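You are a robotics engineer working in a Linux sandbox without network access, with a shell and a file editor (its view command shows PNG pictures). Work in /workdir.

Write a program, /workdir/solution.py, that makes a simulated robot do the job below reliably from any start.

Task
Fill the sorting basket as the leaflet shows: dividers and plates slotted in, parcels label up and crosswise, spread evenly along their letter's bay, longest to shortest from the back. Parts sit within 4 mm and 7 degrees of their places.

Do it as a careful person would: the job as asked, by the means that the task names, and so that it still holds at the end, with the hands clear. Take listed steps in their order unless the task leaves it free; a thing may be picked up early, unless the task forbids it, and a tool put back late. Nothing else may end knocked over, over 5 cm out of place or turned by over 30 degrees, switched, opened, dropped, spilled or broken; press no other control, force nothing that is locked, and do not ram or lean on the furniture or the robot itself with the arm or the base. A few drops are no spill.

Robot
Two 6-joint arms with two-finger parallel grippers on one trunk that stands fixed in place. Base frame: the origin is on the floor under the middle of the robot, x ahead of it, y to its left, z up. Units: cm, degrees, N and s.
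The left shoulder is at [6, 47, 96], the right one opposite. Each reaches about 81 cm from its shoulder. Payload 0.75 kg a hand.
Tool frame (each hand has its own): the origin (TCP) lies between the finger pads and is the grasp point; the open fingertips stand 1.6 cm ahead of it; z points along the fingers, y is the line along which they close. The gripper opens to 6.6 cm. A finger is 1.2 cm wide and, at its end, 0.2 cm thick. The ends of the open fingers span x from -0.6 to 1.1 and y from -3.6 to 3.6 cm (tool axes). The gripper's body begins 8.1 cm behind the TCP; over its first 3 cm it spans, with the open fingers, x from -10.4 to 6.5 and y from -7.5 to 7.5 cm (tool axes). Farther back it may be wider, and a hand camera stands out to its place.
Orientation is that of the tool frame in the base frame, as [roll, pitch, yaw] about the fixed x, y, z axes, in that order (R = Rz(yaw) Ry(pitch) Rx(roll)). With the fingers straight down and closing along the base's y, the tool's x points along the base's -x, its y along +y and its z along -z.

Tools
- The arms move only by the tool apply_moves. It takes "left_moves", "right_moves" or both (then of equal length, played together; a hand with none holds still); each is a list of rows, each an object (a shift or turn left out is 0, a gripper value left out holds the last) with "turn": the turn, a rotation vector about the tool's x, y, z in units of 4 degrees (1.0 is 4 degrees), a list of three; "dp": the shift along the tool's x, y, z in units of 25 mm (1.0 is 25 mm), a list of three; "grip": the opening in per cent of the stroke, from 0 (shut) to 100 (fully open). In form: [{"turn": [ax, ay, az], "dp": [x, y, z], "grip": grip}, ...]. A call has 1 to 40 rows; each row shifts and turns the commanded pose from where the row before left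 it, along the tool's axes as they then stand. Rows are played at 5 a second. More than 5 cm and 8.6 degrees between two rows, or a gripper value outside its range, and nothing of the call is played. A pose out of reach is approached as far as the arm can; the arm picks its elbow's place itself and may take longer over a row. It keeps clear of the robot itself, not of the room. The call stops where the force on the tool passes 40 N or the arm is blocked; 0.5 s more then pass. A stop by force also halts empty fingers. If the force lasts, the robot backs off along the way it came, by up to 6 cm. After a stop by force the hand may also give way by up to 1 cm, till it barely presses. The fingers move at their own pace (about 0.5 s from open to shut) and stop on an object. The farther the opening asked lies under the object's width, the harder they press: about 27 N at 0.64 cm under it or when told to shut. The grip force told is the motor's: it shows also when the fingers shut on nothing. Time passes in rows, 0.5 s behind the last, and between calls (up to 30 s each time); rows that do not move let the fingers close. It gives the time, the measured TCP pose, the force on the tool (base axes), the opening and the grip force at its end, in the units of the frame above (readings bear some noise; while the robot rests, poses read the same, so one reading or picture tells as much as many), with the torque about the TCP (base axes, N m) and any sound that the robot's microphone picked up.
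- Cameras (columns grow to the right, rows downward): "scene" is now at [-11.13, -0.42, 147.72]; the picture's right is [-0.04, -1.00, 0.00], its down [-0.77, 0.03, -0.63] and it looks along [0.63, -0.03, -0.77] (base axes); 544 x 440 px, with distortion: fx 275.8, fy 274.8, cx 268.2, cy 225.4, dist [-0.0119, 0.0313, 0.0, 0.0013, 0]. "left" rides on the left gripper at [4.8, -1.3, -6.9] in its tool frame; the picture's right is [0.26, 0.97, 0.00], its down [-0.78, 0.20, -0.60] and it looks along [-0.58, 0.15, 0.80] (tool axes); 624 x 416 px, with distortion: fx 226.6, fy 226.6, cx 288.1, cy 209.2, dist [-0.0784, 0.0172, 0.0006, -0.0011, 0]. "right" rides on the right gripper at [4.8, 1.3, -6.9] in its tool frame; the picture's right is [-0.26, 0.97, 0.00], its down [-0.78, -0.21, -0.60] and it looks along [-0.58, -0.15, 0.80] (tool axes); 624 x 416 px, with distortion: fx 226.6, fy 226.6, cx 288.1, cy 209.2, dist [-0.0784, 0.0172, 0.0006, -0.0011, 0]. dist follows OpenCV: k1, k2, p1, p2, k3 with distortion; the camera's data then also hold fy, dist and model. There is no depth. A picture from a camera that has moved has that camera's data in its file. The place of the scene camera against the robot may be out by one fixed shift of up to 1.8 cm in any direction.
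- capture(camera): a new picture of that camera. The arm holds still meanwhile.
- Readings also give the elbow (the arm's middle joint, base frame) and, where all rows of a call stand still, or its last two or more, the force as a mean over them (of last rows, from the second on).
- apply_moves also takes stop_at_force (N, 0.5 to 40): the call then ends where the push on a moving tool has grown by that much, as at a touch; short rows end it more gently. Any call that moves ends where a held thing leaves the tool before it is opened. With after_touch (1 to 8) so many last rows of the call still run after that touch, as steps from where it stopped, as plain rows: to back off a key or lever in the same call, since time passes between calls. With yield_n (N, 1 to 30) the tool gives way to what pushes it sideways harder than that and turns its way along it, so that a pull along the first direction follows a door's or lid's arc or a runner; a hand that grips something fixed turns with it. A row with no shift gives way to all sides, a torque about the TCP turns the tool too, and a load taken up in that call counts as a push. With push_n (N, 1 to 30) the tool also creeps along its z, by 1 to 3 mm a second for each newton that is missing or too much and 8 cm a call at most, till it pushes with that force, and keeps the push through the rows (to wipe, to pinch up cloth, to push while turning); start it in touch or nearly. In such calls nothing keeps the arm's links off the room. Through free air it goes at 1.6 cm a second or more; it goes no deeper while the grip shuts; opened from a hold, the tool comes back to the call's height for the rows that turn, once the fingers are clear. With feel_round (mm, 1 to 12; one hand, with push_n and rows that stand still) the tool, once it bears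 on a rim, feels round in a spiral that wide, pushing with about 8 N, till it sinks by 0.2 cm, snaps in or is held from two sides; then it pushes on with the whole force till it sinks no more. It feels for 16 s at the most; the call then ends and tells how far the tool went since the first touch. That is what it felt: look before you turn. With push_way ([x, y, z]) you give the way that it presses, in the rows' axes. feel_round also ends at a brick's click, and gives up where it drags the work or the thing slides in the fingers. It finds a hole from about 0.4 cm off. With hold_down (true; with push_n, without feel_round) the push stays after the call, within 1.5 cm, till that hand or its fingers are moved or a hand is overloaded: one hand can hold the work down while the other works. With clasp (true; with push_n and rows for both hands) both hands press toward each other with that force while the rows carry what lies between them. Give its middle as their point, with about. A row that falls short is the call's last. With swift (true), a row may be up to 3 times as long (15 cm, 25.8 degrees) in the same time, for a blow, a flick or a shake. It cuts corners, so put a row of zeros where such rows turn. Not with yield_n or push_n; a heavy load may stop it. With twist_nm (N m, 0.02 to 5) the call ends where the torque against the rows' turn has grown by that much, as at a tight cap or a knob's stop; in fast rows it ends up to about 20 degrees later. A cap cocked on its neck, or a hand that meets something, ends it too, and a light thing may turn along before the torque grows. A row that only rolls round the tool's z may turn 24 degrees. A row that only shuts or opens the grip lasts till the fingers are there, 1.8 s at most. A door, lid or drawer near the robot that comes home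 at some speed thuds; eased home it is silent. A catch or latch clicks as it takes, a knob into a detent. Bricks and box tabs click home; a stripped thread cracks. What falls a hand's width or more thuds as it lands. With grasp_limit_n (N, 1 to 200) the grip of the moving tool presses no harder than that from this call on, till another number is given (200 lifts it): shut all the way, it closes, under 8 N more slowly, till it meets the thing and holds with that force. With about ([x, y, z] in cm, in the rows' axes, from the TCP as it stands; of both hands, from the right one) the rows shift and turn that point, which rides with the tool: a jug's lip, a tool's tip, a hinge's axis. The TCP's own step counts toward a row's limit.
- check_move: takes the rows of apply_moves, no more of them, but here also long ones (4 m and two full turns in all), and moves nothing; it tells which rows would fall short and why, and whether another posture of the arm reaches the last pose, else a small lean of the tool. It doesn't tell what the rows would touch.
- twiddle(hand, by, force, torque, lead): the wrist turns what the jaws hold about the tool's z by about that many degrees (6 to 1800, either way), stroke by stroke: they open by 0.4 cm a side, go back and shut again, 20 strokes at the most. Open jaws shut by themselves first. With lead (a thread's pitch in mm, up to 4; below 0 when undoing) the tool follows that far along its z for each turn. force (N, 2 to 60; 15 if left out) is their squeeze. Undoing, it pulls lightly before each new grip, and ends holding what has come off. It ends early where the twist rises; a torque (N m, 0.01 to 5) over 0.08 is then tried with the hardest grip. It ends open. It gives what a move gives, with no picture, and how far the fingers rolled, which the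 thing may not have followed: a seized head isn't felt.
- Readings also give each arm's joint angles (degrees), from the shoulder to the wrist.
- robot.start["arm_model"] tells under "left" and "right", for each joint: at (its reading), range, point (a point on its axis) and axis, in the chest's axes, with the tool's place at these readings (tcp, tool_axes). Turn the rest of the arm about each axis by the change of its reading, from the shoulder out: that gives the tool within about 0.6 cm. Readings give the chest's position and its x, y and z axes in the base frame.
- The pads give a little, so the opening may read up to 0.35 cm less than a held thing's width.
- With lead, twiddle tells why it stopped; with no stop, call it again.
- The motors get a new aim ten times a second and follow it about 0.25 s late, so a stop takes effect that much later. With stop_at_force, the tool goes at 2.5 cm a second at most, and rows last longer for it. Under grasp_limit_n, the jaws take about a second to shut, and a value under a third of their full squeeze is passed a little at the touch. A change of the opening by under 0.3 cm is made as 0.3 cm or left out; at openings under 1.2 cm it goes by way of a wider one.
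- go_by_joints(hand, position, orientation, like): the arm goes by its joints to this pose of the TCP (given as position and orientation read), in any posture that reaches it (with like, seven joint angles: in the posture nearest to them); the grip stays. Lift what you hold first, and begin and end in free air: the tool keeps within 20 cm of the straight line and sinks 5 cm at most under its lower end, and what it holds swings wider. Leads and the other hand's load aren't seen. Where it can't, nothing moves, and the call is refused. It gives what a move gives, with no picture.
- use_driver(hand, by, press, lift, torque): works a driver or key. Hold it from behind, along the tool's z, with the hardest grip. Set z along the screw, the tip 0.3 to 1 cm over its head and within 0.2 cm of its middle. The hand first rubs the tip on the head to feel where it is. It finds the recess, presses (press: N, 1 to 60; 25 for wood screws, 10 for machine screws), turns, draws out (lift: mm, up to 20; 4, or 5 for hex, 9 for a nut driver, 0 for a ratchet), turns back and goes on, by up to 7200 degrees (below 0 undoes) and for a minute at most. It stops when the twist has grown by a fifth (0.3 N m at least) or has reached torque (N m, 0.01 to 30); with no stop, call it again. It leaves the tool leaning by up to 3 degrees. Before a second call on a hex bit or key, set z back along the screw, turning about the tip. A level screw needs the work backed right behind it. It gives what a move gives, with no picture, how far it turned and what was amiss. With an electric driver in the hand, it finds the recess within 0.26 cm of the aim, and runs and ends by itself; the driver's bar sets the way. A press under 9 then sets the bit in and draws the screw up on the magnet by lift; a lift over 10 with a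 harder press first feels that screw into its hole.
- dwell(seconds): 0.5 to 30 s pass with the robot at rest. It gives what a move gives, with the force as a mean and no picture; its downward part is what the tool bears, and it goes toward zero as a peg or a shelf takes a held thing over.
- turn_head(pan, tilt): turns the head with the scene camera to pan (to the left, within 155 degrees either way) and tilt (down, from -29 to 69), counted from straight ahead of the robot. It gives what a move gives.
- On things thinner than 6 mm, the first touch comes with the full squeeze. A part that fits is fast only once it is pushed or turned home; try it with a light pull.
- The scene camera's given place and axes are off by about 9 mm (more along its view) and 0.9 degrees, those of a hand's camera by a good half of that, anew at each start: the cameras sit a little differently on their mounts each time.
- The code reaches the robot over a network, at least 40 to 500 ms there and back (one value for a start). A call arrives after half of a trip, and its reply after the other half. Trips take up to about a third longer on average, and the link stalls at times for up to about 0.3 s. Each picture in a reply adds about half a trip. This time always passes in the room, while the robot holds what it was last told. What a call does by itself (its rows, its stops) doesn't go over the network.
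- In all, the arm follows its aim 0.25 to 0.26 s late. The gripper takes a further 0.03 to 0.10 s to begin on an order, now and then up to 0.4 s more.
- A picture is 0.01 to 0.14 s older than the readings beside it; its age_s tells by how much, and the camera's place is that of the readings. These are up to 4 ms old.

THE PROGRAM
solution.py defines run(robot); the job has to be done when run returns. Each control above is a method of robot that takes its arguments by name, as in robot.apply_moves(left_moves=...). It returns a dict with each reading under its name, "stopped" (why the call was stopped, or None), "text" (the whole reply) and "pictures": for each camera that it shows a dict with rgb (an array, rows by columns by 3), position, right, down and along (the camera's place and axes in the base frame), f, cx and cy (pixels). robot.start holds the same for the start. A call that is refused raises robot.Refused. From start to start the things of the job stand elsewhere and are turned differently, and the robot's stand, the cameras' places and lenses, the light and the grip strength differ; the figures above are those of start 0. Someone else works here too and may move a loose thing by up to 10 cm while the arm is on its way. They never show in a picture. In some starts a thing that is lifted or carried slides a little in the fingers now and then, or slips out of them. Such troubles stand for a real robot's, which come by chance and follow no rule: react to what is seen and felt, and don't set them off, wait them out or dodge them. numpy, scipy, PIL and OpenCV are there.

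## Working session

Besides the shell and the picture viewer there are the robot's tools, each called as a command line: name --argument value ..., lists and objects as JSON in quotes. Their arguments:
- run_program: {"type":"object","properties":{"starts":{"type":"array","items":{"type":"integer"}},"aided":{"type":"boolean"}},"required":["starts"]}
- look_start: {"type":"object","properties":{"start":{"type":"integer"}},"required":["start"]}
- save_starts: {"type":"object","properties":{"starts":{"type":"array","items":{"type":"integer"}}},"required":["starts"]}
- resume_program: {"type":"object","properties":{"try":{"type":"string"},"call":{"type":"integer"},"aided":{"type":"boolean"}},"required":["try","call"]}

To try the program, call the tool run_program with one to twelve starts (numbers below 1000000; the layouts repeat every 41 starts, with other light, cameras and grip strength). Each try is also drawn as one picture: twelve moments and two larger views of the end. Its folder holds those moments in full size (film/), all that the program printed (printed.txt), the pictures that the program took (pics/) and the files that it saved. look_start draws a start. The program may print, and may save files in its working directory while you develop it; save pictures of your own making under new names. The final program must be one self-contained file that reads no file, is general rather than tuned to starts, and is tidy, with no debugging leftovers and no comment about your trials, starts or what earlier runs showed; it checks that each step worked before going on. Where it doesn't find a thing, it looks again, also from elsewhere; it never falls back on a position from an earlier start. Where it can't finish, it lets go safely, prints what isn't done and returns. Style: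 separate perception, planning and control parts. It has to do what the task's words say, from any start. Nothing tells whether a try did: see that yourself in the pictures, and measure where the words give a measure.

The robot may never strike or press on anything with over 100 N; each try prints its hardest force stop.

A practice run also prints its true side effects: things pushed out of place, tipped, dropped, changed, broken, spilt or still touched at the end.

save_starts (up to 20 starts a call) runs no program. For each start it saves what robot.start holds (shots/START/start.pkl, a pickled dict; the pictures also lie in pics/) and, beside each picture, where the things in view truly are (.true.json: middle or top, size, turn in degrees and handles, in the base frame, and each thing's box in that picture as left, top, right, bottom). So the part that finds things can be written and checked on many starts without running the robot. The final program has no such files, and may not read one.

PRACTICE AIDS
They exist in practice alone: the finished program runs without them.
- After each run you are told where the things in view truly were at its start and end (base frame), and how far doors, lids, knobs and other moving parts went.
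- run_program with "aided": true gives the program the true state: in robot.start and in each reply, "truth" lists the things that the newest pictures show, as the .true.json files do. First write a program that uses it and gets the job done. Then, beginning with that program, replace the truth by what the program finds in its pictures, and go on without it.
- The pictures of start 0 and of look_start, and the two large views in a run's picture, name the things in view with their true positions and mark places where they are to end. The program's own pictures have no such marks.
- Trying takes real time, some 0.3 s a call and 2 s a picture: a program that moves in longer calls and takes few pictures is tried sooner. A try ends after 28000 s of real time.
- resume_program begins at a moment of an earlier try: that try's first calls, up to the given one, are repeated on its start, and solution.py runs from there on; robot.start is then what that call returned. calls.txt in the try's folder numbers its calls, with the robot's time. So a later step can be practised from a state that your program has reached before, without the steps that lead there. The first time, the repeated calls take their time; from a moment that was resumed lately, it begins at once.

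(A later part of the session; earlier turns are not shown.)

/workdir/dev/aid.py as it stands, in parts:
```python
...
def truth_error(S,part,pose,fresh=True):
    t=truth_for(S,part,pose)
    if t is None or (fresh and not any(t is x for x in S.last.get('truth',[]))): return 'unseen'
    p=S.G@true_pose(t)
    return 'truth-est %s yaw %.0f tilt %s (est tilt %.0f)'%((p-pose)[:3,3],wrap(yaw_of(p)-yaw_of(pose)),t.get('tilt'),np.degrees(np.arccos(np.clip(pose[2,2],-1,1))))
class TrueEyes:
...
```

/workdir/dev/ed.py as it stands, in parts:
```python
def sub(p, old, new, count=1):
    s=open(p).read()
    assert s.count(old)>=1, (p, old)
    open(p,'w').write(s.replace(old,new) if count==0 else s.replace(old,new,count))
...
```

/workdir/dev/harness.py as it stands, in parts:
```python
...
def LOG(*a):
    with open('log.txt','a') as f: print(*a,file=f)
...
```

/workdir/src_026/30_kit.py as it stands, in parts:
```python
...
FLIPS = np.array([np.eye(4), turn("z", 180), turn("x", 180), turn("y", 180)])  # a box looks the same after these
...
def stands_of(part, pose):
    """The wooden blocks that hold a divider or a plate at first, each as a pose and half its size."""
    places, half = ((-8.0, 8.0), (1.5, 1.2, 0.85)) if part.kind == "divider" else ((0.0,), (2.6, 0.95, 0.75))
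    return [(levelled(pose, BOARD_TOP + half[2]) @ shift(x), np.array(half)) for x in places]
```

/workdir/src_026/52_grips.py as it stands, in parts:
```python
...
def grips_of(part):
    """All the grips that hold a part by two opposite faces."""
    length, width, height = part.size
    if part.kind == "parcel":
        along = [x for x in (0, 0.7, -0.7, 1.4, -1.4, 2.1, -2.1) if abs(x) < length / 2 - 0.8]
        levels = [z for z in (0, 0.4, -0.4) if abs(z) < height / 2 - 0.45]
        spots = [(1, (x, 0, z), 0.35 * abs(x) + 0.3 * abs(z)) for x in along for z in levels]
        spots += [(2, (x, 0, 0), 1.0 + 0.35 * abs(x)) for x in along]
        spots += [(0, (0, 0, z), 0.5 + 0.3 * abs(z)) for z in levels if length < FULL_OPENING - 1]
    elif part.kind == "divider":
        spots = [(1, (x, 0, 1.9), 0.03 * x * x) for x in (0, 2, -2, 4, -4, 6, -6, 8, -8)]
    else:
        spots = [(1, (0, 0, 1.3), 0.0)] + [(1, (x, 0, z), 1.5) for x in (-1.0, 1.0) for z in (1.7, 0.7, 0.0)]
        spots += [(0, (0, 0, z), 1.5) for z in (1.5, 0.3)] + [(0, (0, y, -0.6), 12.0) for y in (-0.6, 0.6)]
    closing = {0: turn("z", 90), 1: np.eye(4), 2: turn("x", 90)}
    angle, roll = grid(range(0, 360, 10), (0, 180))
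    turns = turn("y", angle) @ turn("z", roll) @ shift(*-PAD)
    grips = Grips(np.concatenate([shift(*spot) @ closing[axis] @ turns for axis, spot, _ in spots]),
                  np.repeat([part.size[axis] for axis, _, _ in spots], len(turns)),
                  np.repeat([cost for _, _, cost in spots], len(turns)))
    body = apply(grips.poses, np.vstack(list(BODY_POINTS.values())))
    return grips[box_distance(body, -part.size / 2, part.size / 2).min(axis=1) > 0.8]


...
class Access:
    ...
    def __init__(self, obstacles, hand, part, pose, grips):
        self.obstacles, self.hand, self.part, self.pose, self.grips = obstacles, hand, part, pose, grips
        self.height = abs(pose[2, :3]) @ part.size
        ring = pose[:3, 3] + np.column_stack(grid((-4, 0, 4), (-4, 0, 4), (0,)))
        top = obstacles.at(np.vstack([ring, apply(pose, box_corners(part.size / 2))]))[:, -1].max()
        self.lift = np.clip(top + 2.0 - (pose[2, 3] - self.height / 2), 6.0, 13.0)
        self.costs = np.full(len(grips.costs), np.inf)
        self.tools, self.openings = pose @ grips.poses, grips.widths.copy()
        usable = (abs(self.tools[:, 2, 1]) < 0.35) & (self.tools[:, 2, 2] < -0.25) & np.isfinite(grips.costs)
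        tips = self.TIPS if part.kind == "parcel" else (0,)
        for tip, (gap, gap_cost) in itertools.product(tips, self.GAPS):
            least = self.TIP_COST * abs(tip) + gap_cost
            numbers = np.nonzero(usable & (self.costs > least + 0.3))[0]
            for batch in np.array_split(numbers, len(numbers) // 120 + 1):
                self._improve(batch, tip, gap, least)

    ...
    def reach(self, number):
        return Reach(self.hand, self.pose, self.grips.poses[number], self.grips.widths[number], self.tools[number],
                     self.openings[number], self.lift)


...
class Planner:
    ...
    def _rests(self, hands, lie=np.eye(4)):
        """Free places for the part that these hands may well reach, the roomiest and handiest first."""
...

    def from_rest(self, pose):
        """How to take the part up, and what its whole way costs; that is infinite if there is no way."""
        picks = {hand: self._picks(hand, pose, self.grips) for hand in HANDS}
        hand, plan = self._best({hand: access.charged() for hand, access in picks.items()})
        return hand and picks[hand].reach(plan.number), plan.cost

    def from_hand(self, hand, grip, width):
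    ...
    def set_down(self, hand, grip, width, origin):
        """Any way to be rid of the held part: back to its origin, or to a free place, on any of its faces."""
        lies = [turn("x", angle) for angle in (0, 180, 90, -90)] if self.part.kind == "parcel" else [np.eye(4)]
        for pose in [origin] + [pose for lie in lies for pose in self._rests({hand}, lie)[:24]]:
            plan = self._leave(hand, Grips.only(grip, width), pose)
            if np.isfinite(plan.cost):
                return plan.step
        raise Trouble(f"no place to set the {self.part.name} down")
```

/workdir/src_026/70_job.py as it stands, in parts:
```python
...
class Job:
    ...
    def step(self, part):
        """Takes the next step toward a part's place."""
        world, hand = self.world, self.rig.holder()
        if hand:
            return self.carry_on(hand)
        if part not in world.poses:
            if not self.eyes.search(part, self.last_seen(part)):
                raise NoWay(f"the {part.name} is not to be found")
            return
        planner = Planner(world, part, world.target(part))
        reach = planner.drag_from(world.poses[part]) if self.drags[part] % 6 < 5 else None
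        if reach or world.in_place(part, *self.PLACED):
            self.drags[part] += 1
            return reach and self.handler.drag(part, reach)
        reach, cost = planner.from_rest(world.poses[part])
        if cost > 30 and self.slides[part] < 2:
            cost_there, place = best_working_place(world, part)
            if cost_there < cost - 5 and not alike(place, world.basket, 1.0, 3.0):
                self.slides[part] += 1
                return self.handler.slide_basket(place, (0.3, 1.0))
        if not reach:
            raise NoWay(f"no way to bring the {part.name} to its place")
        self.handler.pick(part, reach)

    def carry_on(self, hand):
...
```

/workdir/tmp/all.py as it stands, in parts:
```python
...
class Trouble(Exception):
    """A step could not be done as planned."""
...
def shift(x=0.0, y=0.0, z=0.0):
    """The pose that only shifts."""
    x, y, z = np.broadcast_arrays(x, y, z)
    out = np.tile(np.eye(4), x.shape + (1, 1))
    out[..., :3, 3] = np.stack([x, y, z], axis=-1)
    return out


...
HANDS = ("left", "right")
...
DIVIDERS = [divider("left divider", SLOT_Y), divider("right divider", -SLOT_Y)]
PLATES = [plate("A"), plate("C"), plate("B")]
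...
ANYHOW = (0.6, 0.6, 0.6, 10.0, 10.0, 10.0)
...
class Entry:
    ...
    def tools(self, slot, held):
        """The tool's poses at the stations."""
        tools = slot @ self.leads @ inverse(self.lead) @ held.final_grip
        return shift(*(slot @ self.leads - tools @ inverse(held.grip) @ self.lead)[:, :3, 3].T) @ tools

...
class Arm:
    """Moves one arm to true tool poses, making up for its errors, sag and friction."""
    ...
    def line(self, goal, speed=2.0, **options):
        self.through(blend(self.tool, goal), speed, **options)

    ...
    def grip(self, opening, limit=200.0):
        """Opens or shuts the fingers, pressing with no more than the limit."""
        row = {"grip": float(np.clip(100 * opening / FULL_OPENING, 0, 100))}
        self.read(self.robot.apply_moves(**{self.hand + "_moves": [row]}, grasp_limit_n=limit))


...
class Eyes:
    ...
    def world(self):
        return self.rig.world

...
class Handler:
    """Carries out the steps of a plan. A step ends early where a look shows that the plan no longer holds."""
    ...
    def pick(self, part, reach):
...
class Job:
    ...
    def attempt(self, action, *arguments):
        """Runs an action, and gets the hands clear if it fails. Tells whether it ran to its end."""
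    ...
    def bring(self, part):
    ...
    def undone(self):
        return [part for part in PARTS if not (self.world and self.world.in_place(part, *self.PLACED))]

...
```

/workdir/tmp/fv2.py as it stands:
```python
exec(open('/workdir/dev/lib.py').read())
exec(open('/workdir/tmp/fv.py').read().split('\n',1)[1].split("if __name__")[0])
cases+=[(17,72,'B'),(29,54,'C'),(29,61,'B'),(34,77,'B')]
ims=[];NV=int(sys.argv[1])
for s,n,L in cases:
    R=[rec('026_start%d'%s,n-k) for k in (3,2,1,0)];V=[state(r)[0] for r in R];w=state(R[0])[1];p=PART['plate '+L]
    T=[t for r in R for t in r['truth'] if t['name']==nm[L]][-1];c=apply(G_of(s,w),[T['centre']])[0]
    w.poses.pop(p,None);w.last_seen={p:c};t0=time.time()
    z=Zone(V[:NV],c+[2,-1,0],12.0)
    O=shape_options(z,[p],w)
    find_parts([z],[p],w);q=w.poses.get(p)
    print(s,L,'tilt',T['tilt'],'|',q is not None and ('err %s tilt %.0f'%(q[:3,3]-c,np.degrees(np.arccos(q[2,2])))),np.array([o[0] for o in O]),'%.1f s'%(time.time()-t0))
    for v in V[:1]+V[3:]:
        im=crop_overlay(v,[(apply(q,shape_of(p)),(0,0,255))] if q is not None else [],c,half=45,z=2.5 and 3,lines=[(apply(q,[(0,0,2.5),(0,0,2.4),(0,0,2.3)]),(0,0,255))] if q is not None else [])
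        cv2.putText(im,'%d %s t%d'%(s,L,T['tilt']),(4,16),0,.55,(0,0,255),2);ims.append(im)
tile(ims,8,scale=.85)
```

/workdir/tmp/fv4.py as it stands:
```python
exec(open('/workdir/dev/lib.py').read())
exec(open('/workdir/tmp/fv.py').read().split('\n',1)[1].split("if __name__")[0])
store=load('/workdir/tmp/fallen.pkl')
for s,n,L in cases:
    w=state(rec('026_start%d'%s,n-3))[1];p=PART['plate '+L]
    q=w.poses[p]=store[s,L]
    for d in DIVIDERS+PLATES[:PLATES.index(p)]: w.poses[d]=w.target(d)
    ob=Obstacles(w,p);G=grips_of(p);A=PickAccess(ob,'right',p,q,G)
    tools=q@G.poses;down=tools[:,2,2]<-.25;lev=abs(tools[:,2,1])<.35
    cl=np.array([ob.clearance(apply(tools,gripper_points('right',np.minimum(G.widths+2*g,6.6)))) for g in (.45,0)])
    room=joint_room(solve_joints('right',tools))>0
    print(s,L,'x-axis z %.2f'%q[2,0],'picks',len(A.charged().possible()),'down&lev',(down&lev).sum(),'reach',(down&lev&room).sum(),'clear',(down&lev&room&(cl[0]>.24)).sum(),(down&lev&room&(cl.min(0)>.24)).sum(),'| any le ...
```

```bash
cd /workdir; cat > tmp/p1.py <<'E'
import sys;sys.path.insert(0,'/workdir/dev')
from ed import *
P='/workdir/src/52_grips.py'
sub(P,'''        spots += [(0, (0, 0, z), 1.5) for z in (1.5, 0.3)] + [(0, (0, y, -0.6), 12.0) for y in (-0.6, 0.6)]
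''','''        spots += [(0, (0, 0, z), 1.5) for z in (1.5, 0.3)]
        for y in (-0.55, 0.55):  # the very tips of the fingers take a plate that has fallen
            spots += [(0, (0, y, z), 12.0) for z in (-1.8, -0.9, 0, 0.9, 1.8)] + [(2, (x, y, 0), 14.0) for x in (-1, 1)]
''')
sub(P,'usable = (abs(self.tools[:, 2, 1]) < 0.35)','usable = (abs(self.tools[:, 2, 1]) < 0.6)')
sub(P,'''        return hand and picks[hand].reach(plan.number), plan.cost
''','''        if plan.cost > 30 and self.part.kind != "parcel" and either_way:
            turned = self.from_rest(pose @ FLIPS[1], either_way=False)
            if turned[1] < plan.cost:
                return turned
        return hand and picks[hand].reach(plan.number), plan.cost
''')
sub(P,'def from_rest(self, pose):','def from_rest(self, pose, either_way=True):')
sub('/workdir/src/70_job.py','''        self.handler.pick(part, reach)
''','''        world.poses[part] = reach.pose
        self.handler.pick(part, reach)
''')
sub('/workdir/src/30_kit.py','(2.6, 0.95, 0.75))','(2.6, 0.8, 0.6))')
E
python3 tmp/p1.py; sed -i 's/    for d in DIVIDERS+PLATES\[:PLATES.index(p)\]: w.poses\[d\]=w.target(d)/&\n    w.stands=[(shift(z=-.15)@a,np.array([2.6,.8,.6])) if h[0]>2 else (a,h) for a,h in w.stands]/' tmp/fv3.py tmp/fv4.py; python3 tmp/fv3.py | cut -c1-200 | sed 's/refit \[.*\] cost/cost/'; python3 tmp/fv4.py
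```

```text
6 A tilt 16 cost 10.3 right axis y pad [1. 0. 0.] lean 25 tip 0 at [ 54.48 -30.98  79.07] 1 s
      then handover to left at [ 33.23   0.   101.  ]
6 C tilt 32 cost 2.2 right axis y pad [0.  0.  1.3] lean 42 tip 0 at [ 55.86 -31.34  77.89] 0 s
      then right axis y pad [0.  0.  1.3] lean 30 tip 0 at [ 55.34 -14.13  89.8 ]
6 B tilt 65 cost 26.0 right axis x pad [ 0.    0.55 -0.9 ] lean 43 tip 0 at [ 65.68 -31.63  77.98] 1 s
      then handover to left at [ 40.23   0.   107.  ]
17 A tilt 63 cost 12.2 right axis x pad [0.  0.  0.3] lean 42 tip 0 at [ 51.63 -31.32  78.21] 1 s
      then handover to left at [ 33.32   0.   101.  ]
23 C tilt 63 cost 4.5 right axis x pad [-0.   0.   0.3] lean 7 tip 0 at [ 57.58 -26.61  78.1 ] 0 s
      then right axis x pad [-0.   0.   0.3] lean 70 tip 0 at [ 55.47 -12.4   89.8 ]
23 B tilt 94 cost 16.0 right axis x pad [ 0.   -0.55  0.9 ] lean 45 tip 0 at [ 60.61 -30.9   76.93] 0 s
      then right axis x pad [ 0.   -0.55  0.9 ] lean 50 tip 0 at [55.51 -1.21 89.8 ]
27 A tilt 104 cost inf None 1 s
27 C tilt 83 cost inf None 1 s
27 B tilt 65 cost 3.6 right axis x pad [-0.   0.   0.3] lean 2 tip 0 at [ 56.57 -41.4   78.15] 0 s
      then right axis x pad [-0.   0.   0.3] lean 70 tip 0 at [ 55.44 -12.02  89.8 ]
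29 A tilt 0 cost 11.1 right axis y pad [1. 0. 0.] lean 40 tip 0 at [ 59.59 -36.53  79.78] 1 s
      then handover to left at [ 36.66   0.   101.  ]
34 A tilt 62 cost 25.7 right axis x pad [-0.   -0.55  0.9 ] lean 12 tip 0 at [ 52.17 -21.86  78.11] 0 s
      then right axis x pad [-0.   -0.55  0.9 ] lean 70 tip 0 at [55.33  3.46 89.8 ]
34 C tilt 90 cost inf None 0 s
29 B tilt 0 cost 3.1 right axis x pad [0.  0.  1.5] lean 38 tip 0 at [ 68.64 -36.65  79.7 ] 0 s
      then right axis x pad [0.  0.  1.5] lean 40 tip 0 at [58.78 -6.98 89.8 ]
6 A x-axis z 0.26 picks 111 down&lev 584 reach 395 clear 120 120 | any level 120 120 133
6 C x-axis z -0.02 picks 148 down&lev 360 reach 184 clear 110 110 | any level 157 157 167
6 B x-axis z 0.10 picks 37 down&lev 360 reach 136 clear 36 36 | any level 36 36 57
17 A x-axis z -0.05 picks 44 down&lev 360 reach 179 clear 112 42 | any level 42 112 142
23 C x-axis z 0.01 picks 22 down&lev 360 reach 168 clear 23 23 | any level 23 23 33
23 B x-axis z 0.26 picks 27 down&lev 488 reach 232 clear 31 27 | any level 27 31 42
27 A x-axis z -0.07 picks 4 down&lev 480 reach 439 clear 3 3 | any level 3 3 10
27 C x-axis z -0.33 picks 5 down&lev 480 reach 369 clear 5 5 | any level 5 5 19
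27 B x-axis z 0.01 picks 35 down&lev 360 reach 88 clear 39 39 | any level 39 39 62
29 A x-axis z 0.00 picks 242 down&lev 570 reach 288 clear 245 245 | any level 245 245 258
34 A x-axis z -0.07 picks 3 down&lev 360 reach 215 clear 11 3 | any level 3 11 43
34 C x-axis z 0.54 picks 0 down&lev 120 reach 88 clear 0 0 | any level 0 0 1
```

```bash
cd /workdir; cat > tmp/p1.py <<'E'
import sys;sys.path.insert(0,'/workdir/dev')
from ed import *
P='/workdir/src/52_grips.py'
sub(P,'''        for pose in [origin] + [pose for lie in lies for pose in self._rests({hand}, lie)[:24]]:
''','''        origins = [origin] if self.part.kind == "parcel" or origin[2, 2] > 0.99 else []
        for pose in origins + [pose for lie in lies for pose in self._rests({hand}, lie)[:24]]:
''')
E
python3 tmp/p1.py; cat dev/e11.py; cat dev/mk.sh; cat dev/hooks.py; cat dev/harness.py
```

```text
def experiment(J,S):
    LIMIT[0]=2400
    any(J.attempt(J.prepare) for _ in range(3))
    for step in (DIVIDERS,PLATES):
        J.attempt(J.bring_basket_near)
        for p in step: J.bring(p)
    J.attempt(J.rig.park,*HANDS)
    print('undone',[p.name for p in J.undone() if p.kind!='parcel'])
#!/bin/bash
cd /workdir; cat src/*.py dev/harness.py dev/aid.py dev/hooks.py dev/$1.py > solution.py; python3 -m py_compile solution.py

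# ---- dev: logging hooks
_run=run
def hook(cls,name,before=None,after=None):
    f=getattr(cls,name)
    def g(self,*a,**k):
        if before: before(self,*a,**k)
        r=f(self,*a,**k)
        if after: after(self,r,*a,**k)
        return r
    setattr(cls,name,g)
def run(robot):
    S=Spy(robot);J=Job(S);S.rig=rig=J.rig;S.G=None;S.eyes=J.eyes
    def tag(t): S.tag=t
    def stamp(): return 't=%.0f real %.0f call %d v%d'%(S.t,time.time()-T0,S.calls,S.n)
    def rel(p): w=rig.world;return to_vector(inverse(w.target(p))@w.poses[p])[[0,1,2,5]] if p in w.poses else None
    def terr(p,pose):
        if S.G is None or not S.truth: return ''
        return truth_error(S,p,pose)
    def found(s,r):
        if 'sorting basket' in S.truth: S.b0=S.truth['sorting basket']['centre'][:2];S.G=gauge(rig.world.home,S.b0)
        LOG('home',rig.world.home[:2,3],yaw_of(rig.world.home),stamp())
    if 'sorting basket' in S.truth: S.b0=S.truth['sorting basket']['centre'][:2]
    hook(Eyes,'find_basket',lambda s:tag('cal'),found)
    def surveyed(s,r):
        w=rig.world;LOG('survey',stamp(),'missing',[p.name for p in s.missing()])
        if S.G is not None:
            for p,q in w.poses.items():
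                t=truth_for(S,p,q)
                if t and np.linalg.norm((S.G@true_pose(t)-q)[:3,3])>.35: LOG('   ',p.name,truth_error(S,p,q,False))
    hook(Eyes,'survey',lambda s:tag('survey'),surveyed)
    hook(Eyes,'search',lambda s,p,n:(tag('search '+p.name),LOG('  SEARCH',p.name,n,stamp())),lambda s,r,p,n:LOG('  SEARCHED',r and to_vector(rig.world.poses[p]),r and terr(p,rig.world.poses[p]),stamp()))
    def c0(s,p,h): tag('confirm '+p.name);S.old=rig.world.poses[p]
    hook(Eyes,'confirm',c0,lambda s,r,p,h:LOG('  v%d confirm'%(S.n-1),*(('moved %.2f %.0f'%difference(S.old,rig.world.poses[p]),terr(p,rig.world.poses[p])) if p in rig.world.poses else ('GONE',))))
    def g0(s,h,looker=None): tag(('offer ' if looker not in (None,h) else 'grip ')+rig.held[h].part.name);S.old=rig.held[h].grip
    hook(Eyes,'check_grip',g0,lambda s,r,h,looker=None:LOG('  v%d %s'%(S.n-1,'offer' if looker not in (None,h) else 'grip'),'unseen' if S.old is rig.held[h].grip else 'moved %.2f %.0f'%difference(inverse(S.old),inverse(rig.held[h].grip)),terr(rig.held[h].part,rig.arms[h].tool@inverse(rig.held[h].grip))))
    def m0(s,p,v=None): tag('result '+p.name);S.n0=S.n
    hook(Eyes,'measure',m0,lambda s,r,p,v=None:LOG('  v%d RESULT'%(S.n-1),p.name,'+%d'%(S.n-S.n0),rel(p),terr(p,rig.world.poses[p]) if p in rig.world.poses else ''))
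    def t0(s,v=None,**k): S.oldb=rig.world.basket
    def t1(s,r,v,**k):
        d=to_vector(inverse(S.oldb)@rig.world.basket)[[0,1,5]]
        if not r or abs(d[:2]).max()>.15 or S.tag=='slide': LOG('    basket',d if r else 'unseen', rig.world.basket[:2,3]-rig.world.home[:2,3],'%.2f'%yaw_of(inverse(rig.world.home)@rig.world.basket))
    hook(Eyes,'track_basket',t0,t1)
    def t2(s,r): LOG('    both',to_vector(inverse(S.oldb)@rig.world.basket)[[0,1,5]],'at',to_vector(inverse(rig.world.home)@rig.world.basket)[[0,1,5]],'lead',[((tool_pose(h,a.command)-tool_pose(h,a.at_ease))[:3,3]).round(1).tolist() for h,a in rig.arms.items()],[round(a.opening,2) for a in rig.arms.values()])
    hook(Eyes,'track_basket_by_both',t0,t2)
    hook(Handler,'drag',lambda s,p,r:LOG(' drag',describe(r)))
    hook(Eyes,'relocate_basket',lambda s:(tag('relocate'),LOG('  RELOCATE',stamp())))
    hook(Handler,'pick',lambda s,p,r:LOG(' pick',describe(r)))
    hook(Handler,'put',lambda s,r:LOG(' put',describe(r)))
    hook(Handler,'hand_over',lambda s,g,r:LOG(' pass',describe(r)))
    hook(Handler,'_shut_on',None,lambda s,r,h,held:r or LOG('  MISS',held.width,rig.arms[h].opening))
    hook(Handler,'slide_basket',lambda s,g,t:(tag('slide'),LOG('slide to',g[:2,3]-rig.world.home[:2,3],stamp())))
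    hook(SlotSearch,'failed_at',lambda s,f:LOG('  peck failed',to_vector(f)))
    hook(Arm,'sinks',None,lambda s,r,P,lag:LOG('    sinks',len(P),bool(r),(s.tool-P[-1])[:3,3],'F',np.array(S.reply[s.hand+'_wrist_force']),'w',s.opening))
    hook(Handler,'_insert',lambda s,r,e,*a:LOG('  tilt',e.tilt))
    def ins(s,r,h,looker,seat): LOG('  seated' if r else '  NOT SEATED',to_vector(inverse(seat)@rig.arms[h].tool@inverse(rig.held[h].final_grip)),looker)
    hook(Handler,'_is_seated',None,ins)
    hook(Eyes,'watch',None,lambda s,r,h:r or LOG('  NO WATCH'))
    def traced(robot,commands,_play=play,**o):
        try: _play(robot,commands,**o)
        finally:
            with open('trace.txt','a') as t:
                for a,c in commands.items():
                    e=to_vector(tool_pose(a.hand,a.reading))[:3]-to_vector(tool_pose(a.hand,np.array(c[-1])-a.reading+a.at_ease*0+a.reading+a.slack.predict(a.reading)))[:3]
                    print('   ',a.hand,'cmd',np.array(c[-1]).round(1),'read-cmd',(a.reading-c[-1]).round(1),'lag',e,'F',np.array(S.reply[a.hand+'_wrist_force']),'J',S.reply[a.hand+'_joint angles'],file=t)
    globals()['play']=traced
    hook(Job,'bring',lambda s,p:LOG(p.name,stamp()))
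    hook(Job,'review',lambda s:LOG('review',stamp()))
    def bo(s): LOG('  TROUBLE',stamp(),traceback.format_exc()[-400:] if 'Trouble' not in traceback.format_exc()[-300:] else '')
    hook(Handler,'back_off',bo)
    def attempt(self,action,*a,_f=Job.attempt):
        def wrapped(*a):
            try: action(*a)
            except Exception as e:
                LOG('  EXC',repr(e)[:300] if isinstance(e,(Trouble,NoWay)) else traceback.format_exc()[-900:]);raise
        return _f(self,wrapped,*a)
    Job.attempt=attempt
    try: experiment(J,S)
    except Exception: LOG(traceback.format_exc()[-2500:])
    LOG('end',stamp(),'drags',sum(J.drags.values()));tag('end');J.eyes.overview()

# ---- dev harness
import pickle, time, traceback
np.set_printoptions(precision=2,suppress=True,linewidth=220)
T0=time.time();LIMIT=[4200]
def LOG(*a):
    with open('log.txt','a') as f: print(*a,file=f)
DOWN=np.diag([-1.,1,-1,1])
class Spy:
    """records every picture with the truth"""
    def __init__(s,robot): s.r=robot;s.start=robot.start;s.n=0;s.truth={};s.note('',robot.start);s.calls=0;s.tag='';s.rig=None;s.t=0
    def note(s,cam,r):
        for t in r.get('truth',[]):
            k=t['name']
            if 'divider' in k:
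                old=[q for q in s.truth if 'divider' in q]
                k=min(old,key=lambda q:np.linalg.norm(np.subtract(s.truth[q]['centre'],t['centre']))) if len(old)==2 else 'divider%d'%len(old)
            s.truth[k]=t
    def __getattr__(s,k):
        f=getattr(s.r,k)
        if k=='Refused': return f
        def g(**a):
            if time.time()-T0>LIMIT[0]: LIMIT[0]=1e9;raise TimeoutError('dev limit')
            s.calls+=1;r=f(**a);s.t=r.get('time_s',s.t)
            if r.get('stopped'): LOG('  STOP',s.calls,r['stopped'])
            if k=='apply_moves':
                s.reply=r
                odd=[l for l in r['text'].split('\n') if not l.startswith(('left_','right_','time_s','chest','head'))]
                with open('trace.txt','a') as t: print(s.calls,'%.1f'%s.t,s.tag,{q:len(v) if isinstance(v,list) else v for q,v in a.items()},odd,file=t)
            if k=='capture':
                cam=a['camera'];s.note(cam,r);s.last=r;rig=s.rig;d=dict(pic=r['pictures'][cam],cam=cam,truth=r.get('truth'),tag=s.tag,call=s.calls)
                if rig is not None and rig.world is not None:
                    w=rig.world
                    d.update(opening={h:rig.arms[h].opening for h in HANDS},tools={h:rig.arms[h].tool for h in HANDS},errors={h:m.errors for h,m in rig.calibration.models.items()},told_mount={h:m.told_mount for h,m in rig.calibration.models.items()},basket=w.basket,home=w.home,
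                        poses={p.name:q for p,q in w.poses.items()},stands=list(w.stands),tints=dict(s.eyes.tints),held={h:v and (v.part.name,v.grip,v.width) for h,v in rig.held.items()})
                pickle.dump(d,open('v%03d.pkl'%s.n,'wb'));s.n+=1
            return r
        return g
```

```bash
cd /workdir; cat > dev/drop.py <<'E'

# ---- dev: drop a part on purpose during its lift
def arm_drops(J,S,heights):
    """heights: part -> list of (height, sideways)"""
    rig=J.rig;pick=Handler.pick
    def dropping(self,part,reach):
        if not heights.get(part): return pick(self,part,reach)
        pick_draw=Arm.draw_up
        def draw(arm,h):
            Arm.draw_up=pick_draw;start=arm.tool;H,side=heights[part].pop(0);ok=pick_draw(arm,min(h,H))
            arm.line(shift(-.17*max(H-{'parcel':2,'plate':4,'divider':8}[part.kind],0),0,H)@start,1.5)
            if H>6.5: arm.line(shift(*side)@arm.tool,1.5)
            arm.grip(arm.opening+.5);LOG('  DROPPED',part.name,'%.1f'%H,side)
            arm.line(shift(z=2)@arm.tool,1.5)
            raise Trouble('dropped on purpose')
        Arm.draw_up=draw
        try: return pick(self,part,reach)
        finally: Arm.draw_up=pick_draw
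    Handler.pick=dropping
def seed_of(S): return int(abs(S.start['left_position'][0])*1000+abs(S.start['right_position'][1])*77)
E
cat dev/drop.py > dev/e13.py; cat >> dev/e13.py <<'E'
def experiment(J,S):
    LIMIT[0]=3000;rng=np.random.default_rng(seed_of(S)+1)
    any(J.attempt(J.prepare) for _ in range(3))
    arm_drops(J,S,{p:[(rng.uniform(4,12),np.r_[rng.uniform(-3,0),rng.uniform(-1,3)])] for p in PLATES})
    for step in (DIVIDERS,PLATES):
        J.attempt(J.bring_basket_near)
        for p in step: J.bring(p)
    J.attempt(J.rig.park,*HANDS)
    print('undone',[p.name for p in J.undone() if p.kind!='parcel'])
E
dev/mk.sh e13
```

```text
(no output)
```

run_program --starts '[6,17,27,34,22,35]' --aided true

```text
start 6: the program ran to its end; ended at 817 s after 368 calls; force stops 0; side effects: none; picture: runs/027_start6/film.png
truly, at the start (base frame, cm): basket divider middle [50.0, -40.0, 79.7], turned -90.0 degrees; basket divider middle [50.0, -45.2, 79.7], turned -90.0 degrees; blue letter plate middle [55.0, -31.5, 78.5], turned -90.0 degrees; green letter plate middle [64.0, -31.5, 78.5], turned -90.0 degrees; yellow letter plate middle [59.5, -31.5, 78.5], turned -90.0 degrees; thick parcel middle [53.1, 35.7, 77.8], turned -73.0 degrees; flat parcel middle [45.5, -32.0, 76.7], turned -98.0 degrees; roll parcel middle [36.5, 22.5, 77.0], turned -78.0 degrees; tiny parcel middle [63.0, 22.0, 76.7], turned -100.0 degrees; long parcel middle [36.5, 33.5, 77.3], turned -95.0 degrees; short parcel middle [54.8, 24.2, 77.1], turned -72.0 degrees; slim parcel middle [45.7, 33.0, 76.8], turned 69.0 degrees; wide parcel middle [36.5, -32.0, 77.1], turned -83.0 degrees; square parcel middle [45.3, 23.5, 77.4], turned -94.0 degrees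; stubby parcel middle [63.2, 34.0, 77.2], turned -75.0 degrees; sorting basket middle [51.2, -4.0, 82.2], turned -90.0 degrees
truly, at the end (base frame, cm): basket divider middle [40.5, 2.7, 80.1], turned -90.0 degrees; basket divider middle [40.5, -8.5, 80.1], turned -90.0 degrees; blue letter plate middle [55.9, 8.3, 89.8], turned -90.0 degrees; green letter plate middle [55.9, -3.0, 89.8], turned -90.0 degrees; yellow letter plate middle [55.9, -14.1, 89.8], turned -90.0 degrees; thick parcel middle [53.1, 35.7, 77.8], turned -73.0 degrees; flat parcel middle [45.3, -32.0, 76.7], turned -98.0 degrees; roll parcel middle [36.5, 22.5, 77.0], turned -78.0 degrees; tiny parcel middle [63.0, 21.9, 76.7], turned -100.0 degrees; long parcel middle [36.5, 33.5, 77.3], turned -95.0 degrees; short parcel middle [54.8, 24.1, 77.1], turned -73.0 degrees; slim parcel middle [45.7, 33.0, 76.8], turned 69.0 degrees; wide parcel middle [36.3, -32.0, 77.1], turned -83.0 degrees; square parcel middle [45.3, 23.5, 77.4], turned -94.0 degrees; stubby parcel middle [63.2, 33.9, 77.2], turned -75.0 degrees
truly, parts that move: right drawer of the table slides from 0 (shut) to 310 (open) mm: 0 at the start, 0 to 0 on the way, 0 at the end; left drawer of the table slides from 0 (shut) to 310 (open) mm: 0 at the start, 0 to 0 on the way, 0 at the end
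trouble: dropped on purpose
trouble: dropped on purpose
trouble: dropped on purpose
undone []

start 17: the program ran to its end; ended at 870 s after 388 calls; force stops 0; side effects: none; picture: runs/027_start17/film.png
truly, at the start (base frame, cm): basket divider middle [45.0, -40.0, 79.7], turned -90.0 degrees; basket divider middle [45.0, -45.2, 79.7], turned -90.0 degrees; blue letter plate middle [50.0, -31.5, 78.5], turned -90.0 degrees; green letter plate middle [59.0, -31.5, 78.5], turned -90.0 degrees; yellow letter plate middle [54.5, -31.5, 78.5], turned -90.0 degrees; thick parcel middle [49.0, 33.5, 77.8], turned -84.0 degrees; flat parcel middle [40.5, -32.0, 76.7], turned -98.0 degrees; roll parcel middle [31.5, 22.5, 77.0], turned -78.0 degrees; tiny parcel middle [55.6, 21.8, 76.7], turned -154.0 degrees; long parcel middle [31.5, 33.5, 77.3], turned -95.0 degrees; short parcel middle [49.2, 22.8, 77.1], turned -86.0 degrees; slim parcel middle [41.0, 31.6, 76.8], turned -170.0 degrees; wide parcel middle [31.5, -32.0, 77.1], turned -83.0 degrees; square parcel middle [40.3, 23.5, 77.4], turned -94.0 degrees; stubby parcel middle [58.2, 34.0, 77.2], turned -75.0 degrees; sorting basket middle [46.2, -4.0, 82.2], turned -90.0 degrees
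truly, at the end (base frame, cm): basket divider middle [40.2, 2.8, 80.1], turned -89.0 degrees; basket divider middle [40.7, -8.4, 80.1], turned -89.0 degrees; blue letter plate middle [55.4, 8.5, 89.8], turned -89.0 degrees; green letter plate middle [55.6, -2.7, 89.8], turned -90.0 degrees; yellow letter plate middle [55.7, -13.9, 89.8], turned 91.0 degrees; thick parcel middle [49.0, 33.5, 77.8], turned -84.0 degrees; flat parcel middle [40.5, -32.0, 76.7], turned -98.0 degrees; roll parcel middle [31.5, 22.5, 77.0], turned -78.0 degrees; tiny parcel middle [55.6, 21.8, 76.7], turned -155.0 degrees; long parcel middle [31.5, 33.5, 77.3], turned -95.0 degrees; short parcel middle [49.2, 22.8, 77.1], turned -86.0 degrees; slim parcel middle [41.0, 31.6, 76.8], turned -170.0 degrees; wide parcel middle [31.5, -32.0, 77.1], turned -83.0 degrees; square parcel middle [40.3, 23.5, 77.4], turned -94.0 degrees; stubby parcel middle [58.2, 34.0, 77.2], turned -75.0 degrees
truly, parts that move: right drawer of the table slides from 0 (shut) to 310 (open) mm: 0 at the start, 0 to 0 on the way, 0 at the end; left drawer of the table slides from 0 (shut) to 310 (open) mm: 0 at the start, 0 to 0 on the way, 0 at the end
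trouble: dropped on purpose
trouble: dropped on purpose
trouble: dropped on purpose
undone []

start 27: the program ran to its end; ended at 676 s after 333 calls; force stops 0; side effects: none; picture: runs/027_start27/film.png
truly, at the start (base frame, cm): basket divider middle [40.0, -50.0, 79.7], turned -90.0 degrees; basket divider middle [40.0, -55.2, 79.7], turned -90.0 degrees; blue letter plate middle [45.0, -41.5, 78.5], turned -90.0 degrees; green letter plate middle [54.0, -41.5, 78.5], turned -90.0 degrees; yellow letter plate middle [49.5, -41.5, 78.5], turned -90.0 degrees; thick parcel middle [43.5, 24.4, 77.8], turned 50.0 degrees; flat parcel middle [35.5, -42.0, 76.7], turned -98.0 degrees; roll parcel middle [26.5, 12.5, 77.0], turned -78.0 degrees; tiny parcel middle [53.0, 12.0, 76.7], turned -100.0 degrees; long parcel middle [26.5, 23.5, 77.3], turned -95.0 degrees; short parcel middle [46.7, 12.8, 77.1], turned -73.0 degrees; slim parcel middle [34.4, 21.9, 76.8], turned -7.0 degrees; wide parcel middle [26.5, -42.0, 77.1], turned -83.0 degrees; square parcel middle [35.3, 13.5, 77.4], turned -94.0 degrees; stubby parcel middle [53.2, 24.0, 77.2], turned -75.0 degrees; sorting basket middle [41.2, -14.0, 82.2], turned -90.0 degrees
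truly, at the end (base frame, cm): basket divider middle [40.2, -6.2, 80.1], turned -91.0 degrees; basket divider middle [40.4, -17.3, 80.1], turned -91.0 degrees; blue letter plate middle [55.5, -0.7, 89.8], turned -91.0 degrees; green letter plate middle [55.4, -11.9, 89.8], turned -91.0 degrees; yellow letter plate middle [55.2, -23.1, 89.8], turned -91.0 degrees; thick parcel middle [43.5, 24.4, 77.8], turned 50.0 degrees; flat parcel middle [35.5, -42.0, 76.7], turned -98.0 degrees; roll parcel middle [26.5, 12.5, 77.0], turned -78.0 degrees; tiny parcel middle [53.0, 12.0, 76.7], turned -100.0 degrees; long parcel middle [26.5, 23.5, 77.3], turned -95.0 degrees; short parcel middle [46.7, 12.8, 77.1], turned -73.0 degrees; slim parcel middle [34.4, 21.9, 76.8], turned -8.0 degrees; wide parcel middle [26.5, -42.0, 77.1], turned -83.0 degrees; square parcel middle [35.3, 13.5, 77.4], turned -94.0 degrees; stubby parcel middle [53.2, 24.0, 77.2], turned -75.0 degrees
trouble: dropped on purpose
trouble: dropped on purpose
trouble: dropped on purpose
undone []

start 34: the program ran to its end; ended at 868 s after 386 calls; force stops 0; side effects: none; picture: runs/027_start34/film.png
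truly, at the start (base frame, cm): basket divider middle [45.0, -30.0, 79.7], turned -90.0 degrees; basket divider middle [45.0, -35.2, 79.7], turned -90.0 degrees; blue letter plate middle [50.0, -21.5, 78.5], turned -90.0 degrees; green letter plate middle [59.0, -21.5, 78.5], turned -90.0 degrees; yellow letter plate middle [54.5, -21.5, 78.5], turned -90.0 degrees; thick parcel middle [49.0, 43.5, 77.8], turned -84.0 degrees; flat parcel middle [40.5, -22.0, 76.7], turned -98.0 degrees; roll parcel middle [31.5, 32.5, 77.0], turned -78.0 degrees; tiny parcel middle [58.0, 32.0, 76.7], turned -100.0 degrees; long parcel middle [31.5, 43.5, 77.3], turned -95.0 degrees; short parcel middle [49.2, 32.8, 77.1], turned -86.0 degrees; slim parcel middle [42.7, 42.3, 76.8], turned 90.0 degrees; wide parcel middle [31.5, -22.0, 77.1], turned -83.0 degrees; square parcel middle [40.3, 33.5, 77.4], turned -94.0 degrees; stubby parcel middle [58.2, 44.0, 77.2], turned -75.0 degrees; sorting basket middle [46.2, 6.0, 82.2], turned -90.0 degrees
truly, at the end (base frame, cm): basket divider middle [40.0, 9.5, 80.1], turned -90.0 degrees; basket divider middle [40.2, -1.7, 80.1], turned -90.0 degrees; blue letter plate middle [55.1, 15.0, 89.8], turned -90.0 degrees; green letter plate middle [55.1, 3.8, 89.8], turned -90.0 degrees; yellow letter plate middle [55.1, -7.3, 89.8], turned -90.0 degrees; thick parcel middle [49.0, 43.5, 77.8], turned -84.0 degrees; flat parcel middle [40.5, -22.0, 76.7], turned -98.0 degrees; roll parcel middle [31.5, 32.5, 77.0], turned -78.0 degrees; tiny parcel middle [58.0, 32.0, 76.7], turned -100.0 degrees; long parcel middle [31.5, 43.5, 77.3], turned -95.0 degrees; short parcel middle [49.2, 32.8, 77.1], turned -86.0 degrees; slim parcel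 middle [42.7, 42.3, 76.8], turned 90.0 degrees; wide parcel middle [31.5, -22.0, 77.1], turned -83.0 degrees; square parcel middle [40.3, 33.5, 77.4], turned -94.0 degrees; stubby parcel middle [58.2, 44.0, 77.2], turned -75.0 degrees
truly, parts that move: right drawer of the table slides from 0 (shut) to 310 (open) mm: 0 at the start, 0 to 0 on the way, 0 at the end; left drawer of the table slides from 0 (shut) to 310 (open) mm: 0 at the start, 0 to 0 on the way, 0 at the end
trouble: dropped on purpose
trouble: dropped on purpose
trouble: dropped on purpose
undone []

start 22: the program ran to its end; ended at 910 s after 445 calls; force stops 0; side effects: none; picture: runs/027_start22/film.png
truly, at the start (base frame, cm): basket divider middle [55.0, -40.0, 79.7], turned -90.0 degrees; basket divider middle [55.0, -45.2, 79.7], turned -90.0 degrees; blue letter plate middle [60.0, -31.5, 78.5], turned -90.0 degrees; green letter plate middle [69.0, -31.5, 78.5], turned -90.0 degrees; yellow letter plate middle [64.5, -31.5, 78.5], turned -90.0 degrees; thick parcel middle [59.0, 33.5, 77.8], turned -84.0 degrees; flat parcel middle [50.5, -32.0, 76.7], turned -98.0 degrees; roll parcel middle [41.5, 22.5, 77.0], turned -78.0 degrees; tiny parcel middle [68.0, 22.0, 76.7], turned -100.0 degrees; long parcel middle [41.5, 33.5, 77.3], turned -95.0 degrees; short parcel middle [59.2, 22.8, 77.1], turned -86.0 degrees; slim parcel middle [50.4, 33.0, 76.8], turned 25.0 degrees; wide parcel middle [41.5, -32.0, 77.1], turned -83.0 degrees; square parcel middle [50.3, 23.5, 77.4], turned -94.0 degrees; stubby parcel middle [68.0, 32.5, 77.2], turned 4.0 degrees
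truly, at the end (base frame, cm): basket divider middle [39.7, 3.9, 80.1], turned -90.0 degrees; basket divider middle [39.7, -7.3, 80.1], turned -90.0 degrees; blue letter plate middle [54.7, 9.5, 89.8], turned -90.0 degrees; green letter plate middle [54.7, -1.8, 89.8], turned 89.0 degrees; yellow letter plate middle [54.6, -12.9, 89.8], turned 90.0 degrees; thick parcel middle [59.0, 33.5, 77.8], turned -84.0 degrees; flat parcel middle [50.5, -32.0, 76.7], turned -98.0 degrees; roll parcel middle [41.5, 22.5, 77.0], turned -78.0 degrees; tiny parcel middle [68.0, 22.0, 76.7], turned -100.0 degrees; long parcel middle [41.5, 33.5, 77.3], turned -95.0 degrees; short parcel middle [59.2, 22.8, 77.1], turned -86.0 degrees; slim parcel middle [50.4, 33.0, 76.8], turned 25.0 degrees; wide parcel middle [41.5, -32.0, 77.1], turned -83.0 degrees; square parcel middle [50.3, 23.5, 77.4], turned -94.0 degrees; stubby parcel middle [68.0, 32.5, 77.2], turned 4.0 degrees
truly, parts that move: right drawer of the table slides from 0 (shut) to 310 (open) mm: 0 at the start, 0 to 0 on the way, 0 at the end; left drawer of the table slides from 0 (shut) to 310 (open) mm: 0 at the start, 0 to 0 on the way, 0 at the end
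trouble: dropped on purpose
trouble: dropped on purpose
trouble: dropped on purpose
undone []

start 35: the program ran to its end; ended at 655 s after 325 calls; force stops 0; side effects: none; picture: runs/027_start35/film.png
truly, at the start (base frame, cm): basket divider middle [50.0, -45.0, 79.7], turned -90.0 degrees; basket divider middle [50.0, -50.2, 79.7], turned -90.0 degrees; blue letter plate middle [55.0, -36.5, 78.5], turned -90.0 degrees; green letter plate middle [64.0, -36.5, 78.5], turned -90.0 degrees; yellow letter plate middle [59.5, -36.5, 78.5], turned -90.0 degrees; thick parcel middle [54.2, 32.5, 77.8], turned 0.0 degrees; flat parcel middle [45.5, -37.0, 76.7], turned -98.0 degrees; roll parcel middle [36.5, 17.5, 77.0], turned -78.0 degrees; tiny parcel middle [61.9, 22.1, 76.7], turned -154.0 degrees; long parcel middle [36.5, 28.5, 77.3], turned -95.0 degrees; short parcel middle [54.2, 17.8, 77.1], turned -86.0 degrees; slim parcel middle [45.2, 29.5, 76.8], turned -104.0 degrees; wide parcel middle [36.5, -37.0, 77.1], turned -83.0 degrees; square parcel middle [45.3, 18.5, 77.4], turned -94.0 degrees; stubby parcel middle [63.2, 29.0, 77.2], turned -75.0 degrees; sorting basket middle [51.2, -9.0, 82.2], turned -90.0 degrees
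truly, at the end (base frame, cm): basket divider middle [40.2, -1.7, 80.1], turned -90.0 degrees; basket divider middle [40.3, -12.9, 80.1], turned -90.0 degrees; blue letter plate middle [55.5, 3.9, 89.8], turned -90.0 degrees; green letter plate middle [55.5, -7.3, 89.8], turned -90.0 degrees; yellow letter plate middle [55.4, -18.5, 89.8], turned -90.0 degrees; thick parcel middle [54.2, 32.5, 77.8], turned 0.0 degrees; flat parcel middle [45.5, -37.0, 76.7], turned -98.0 degrees; roll parcel middle [36.5, 17.5, 77.0], turned -78.0 degrees; tiny parcel middle [61.9, 22.1, 76.7], turned -154.0 degrees; long parcel middle [36.5, 28.5, 77.3], turned -95.0 degrees; short parcel middle [54.2, 17.8, 77.1], turned -86.0 degrees; slim parcel middle [45.2, 29.5, 76.8], turned -104.0 degrees; wide parcel middle [36.5, -37.0, 77.1], turned -83.0 degrees; square parcel middle [45.3, 18.5, 77.4], turned -94.0 degrees; stubby parcel middle [63.2, 29.0, 77.2], turned -75.0 degrees
truly, parts that move: right drawer of the table slides from 0 (shut) to 310 (open) mm: 0 at the start, 0 to 0 on the way, 0 at the end; left drawer of the table slides from 0 (shut) to 310 (open) mm: 0 at the start, 0 to 0 on the way, 0 at the end
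trouble: dropped on purpose
trouble: dropped on purpose
trouble: dropped on purpose
undone []
```

```bash
cd /workdir; for s in 6 17 27 34 22 35; do echo "== $s"; grep -E "DROPPED|SEARCHED|MISS|GONE|EXC|RESULT plate|NOT SEATED| pick" runs/027_start$s/log.txt | grep -v "dropped on purpose" | sed -E 's/ t=[0-9]+ real.*//; s/ tip 0 at.*//' | awk '/DROPPED/{p=1} p' | cut -c1-150; done | grep -v DROPPED | awk '{printf "%s\n",$0}' | sed -E 's/SEARCHED \[[^]]*\]/S/; s/truth-est//; s/  +/ /g' | head -120
```

```text
== 6
 S [0.05 0.03 0.13] yaw -0 tilt 62 (est tilt 59)
 pick right axis x pad [0. 0. 0.3] lean 31
 v61 RESULT plate A +0 [0. 0. 0. 0.] [ 0.02 -0.07 0. ] yaw -0 tilt 0 (est tilt 0)
 pick right axis y pad [0. 0. 1.3] lean 20
 S [-0.02 0.06 0.05] yaw -0 tilt 0 (est tilt 0)
 pick right axis y pad [0. 0. 1.3] lean 20
 v73 RESULT plate C +0 [0. 0. 0. 0.] [ 0. -0.04 0. ] yaw 0 tilt 0 (est tilt 0)
 pick right axis x pad [0. 0. 1.5] lean 40
 S [-0.04 -0.05 -0.05] yaw 172 tilt 90 (est tilt 89)
 pick right axis y pad [1. 0. 0.] lean 51
 v86 RESULT plate B +0 [ 0. -0. 0. 0.] [ 0.08 -0.12 0. ] yaw 0 tilt 0 (est tilt 0)
== 17
 S [-0.07 0.03 0.05] yaw -1 tilt 0 (est tilt 0)
 pick right axis y pad [1. 0. 0.] lean 60
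 v61 RESULT plate A +0 [0. 0. 0. 0.] [ 0. -0.01 0. ] yaw 1 tilt 0 (est tilt 0)
 pick right axis y pad [0. 0. 1.3] lean 20
 S [ 0.08 0.02 -0.02] yaw -1 tilt 90 (est tilt 89)
 pick right axis x pad [ 0. 0.55 -1.8 ] lean 2
 v74 RESULT plate C +0 [-11.17 0. 0. 0. ] [-0.02 0.01 0. ] yaw -179 tilt 0 (est tilt 0)
 pick right axis y pad [0. 0. 1.3] lean 50
 v79 RESULT plate C +0 [0. 0. 0. 0.] [ 0.01 -0.05 0. ] yaw -180 tilt 0 (est tilt 0)
 pick right axis y pad [1. 0. 0.7] lean 40
 S [ 0.1 0.01 -0.05] yaw 2 tilt 0 (est tilt 0)
 pick right axis y pad [1. 0. 0.7] lean 40
 v90 RESULT plate B +0 [0. 0. 0. 0.] [ 0.02 -0.04 0. ] yaw -1 tilt 0 (est tilt 0)
== 27
 S [-0.1 -0.01 -0.04] yaw 0 tilt 62 (est tilt 59)
 pick right axis x pad [-0. 0. 0.3] lean 11
 v57 RESULT plate A +0 [0. 0. 0. 0.] [0.01 0.05 0. ] yaw -0 tilt 0 (est tilt 0)
 pick right axis y pad [0. 0. 1.3] lean 0
 S [-0.18 -0.01 -0.35] yaw -1 tilt 1 (est tilt 4)
 pick right axis y pad [0. 0. 1.3] lean 4
 v69 RESULT plate C +0 [0. 0. 0. 0.] [ 0.02 -0.1 0. ] yaw -0 tilt 0 (est tilt 0)
 pick right axis y pad [0. 0. 1.3] lean 30
 S [-0.5 0.05 0.05] yaw -0 tilt 7 (est tilt 0)
 pick right axis y pad [0. 0. 1.3] lean 30
 v80 RESULT plate B +0 [ 0. -0. 0. 0.] [ 0.02 -0.02 0. ] yaw -0 tilt 0 (est tilt 0)
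== 34
 S [-0.02 -0.02 0.05] yaw 0 tilt 1 (est tilt 0)
 pick right axis y pad [1. 0. 0.] lean 50
 v63 RESULT plate A +0 [0. 0. 0. 0.] [ 0.02 -0.02 0. ] yaw -0 tilt 0 (est tilt 0)
 pick right axis y pad [0. 0. 1.3] lean 40
 S [-0. -0.13 -0.02] yaw 3 tilt 18 (est tilt 16)
 pick right axis y pad [0. 0. 1.3] lean 24
 v75 RESULT plate C +0 [0. 0. 0. 0.] [ 0.02 -0.01 0. ] yaw 0 tilt 0 (est tilt 0)
 pick right axis y pad [1. 0. 0.] lean 50
 S [ 0.01 -0.04 0.1 ] yaw 1 tilt 4 (est tilt 5)
 pick right axis y pad [1. 0. 1.7] lean 30
 v89 RESULT plate B +0 [-0. 0. 0. 0.] [ 0.02 -0.07 0. ] yaw 0 tilt 0 (est tilt 0)
== 22
 S [-0.01 -0. 0.07] yaw -1 tilt 62 (est tilt 60)
 pick right axis x pad [0. 0. 0.3] lean 51
 v61 RESULT plate A +0 [0. 0. 0. 0.] [ 0.02 -0.01 0. ] yaw -1 tilt 0 (est tilt 0)
 pick right axis x pad [0. 0. 1.5] lean 30
 S [-0.06 0.01 -0.06] yaw -1 tilt 90 (est tilt 86)
 pick right axis x pad [0. 0.55 1.8 ] lean 24
 v85 RESULT plate C +1 [-11.17 0. 0. 0. ] [-0.02 0. 0. ] yaw -180 tilt 0 (est tilt 0)
 pick right axis y pad [0. 0. 1.3] lean 50
 v90 RESULT plate C +0 [0. 0. 0. 0.] [-0. 0.04 0. ] yaw 180 tilt 0 (est tilt 0)
 pick right axis x pad [0. 0. 1.5] lean 40
 S [-0.05 -0.03 -0.06] yaw -178 tilt 90 (est tilt 90)
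 pick right axis z pad [1. 0.55 0. ] lean 17
 v104 RESULT plate B +1 [0. 0. 0. 0.] [0.03 0.02 0. ] yaw 179 tilt 0 (est tilt 0)
== 35
 S [0.05 0.05 0.04] yaw 1 tilt 0 (est tilt 0)
 pick right axis y pad [0. 0. 1.3] lean 60
 v60 RESULT plate A +1 [ 0. -0. 0. 0.] [0.1 0.1 0. ] yaw 0 tilt 0 (est tilt 0)
 pick right axis y pad [0. 0. 1.3] lean 10
 S [-0.05 0.02 0.05] yaw 0 tilt 1 (est tilt 0)
 pick right axis y pad [0. 0. 1.3] lean 10
 v71 RESULT plate C +0 [-0. 0. 0. 0.] [0.02 0.04 0. ] yaw 0 tilt 0 (est tilt 0)
 pick right axis y pad [0. 0. 1.3] lean 40
 S [ 0.05 0.06 -0.02] yaw -1 tilt 1 (est tilt 3)
 pick right axis y pad [0. 0. 1.3] lean 40
 v82 RESULT plate B +0 [-0. 0. 0. 0.] [0.08 0.07 0. ] yaw 0 tilt 0 (est tilt 0)
```

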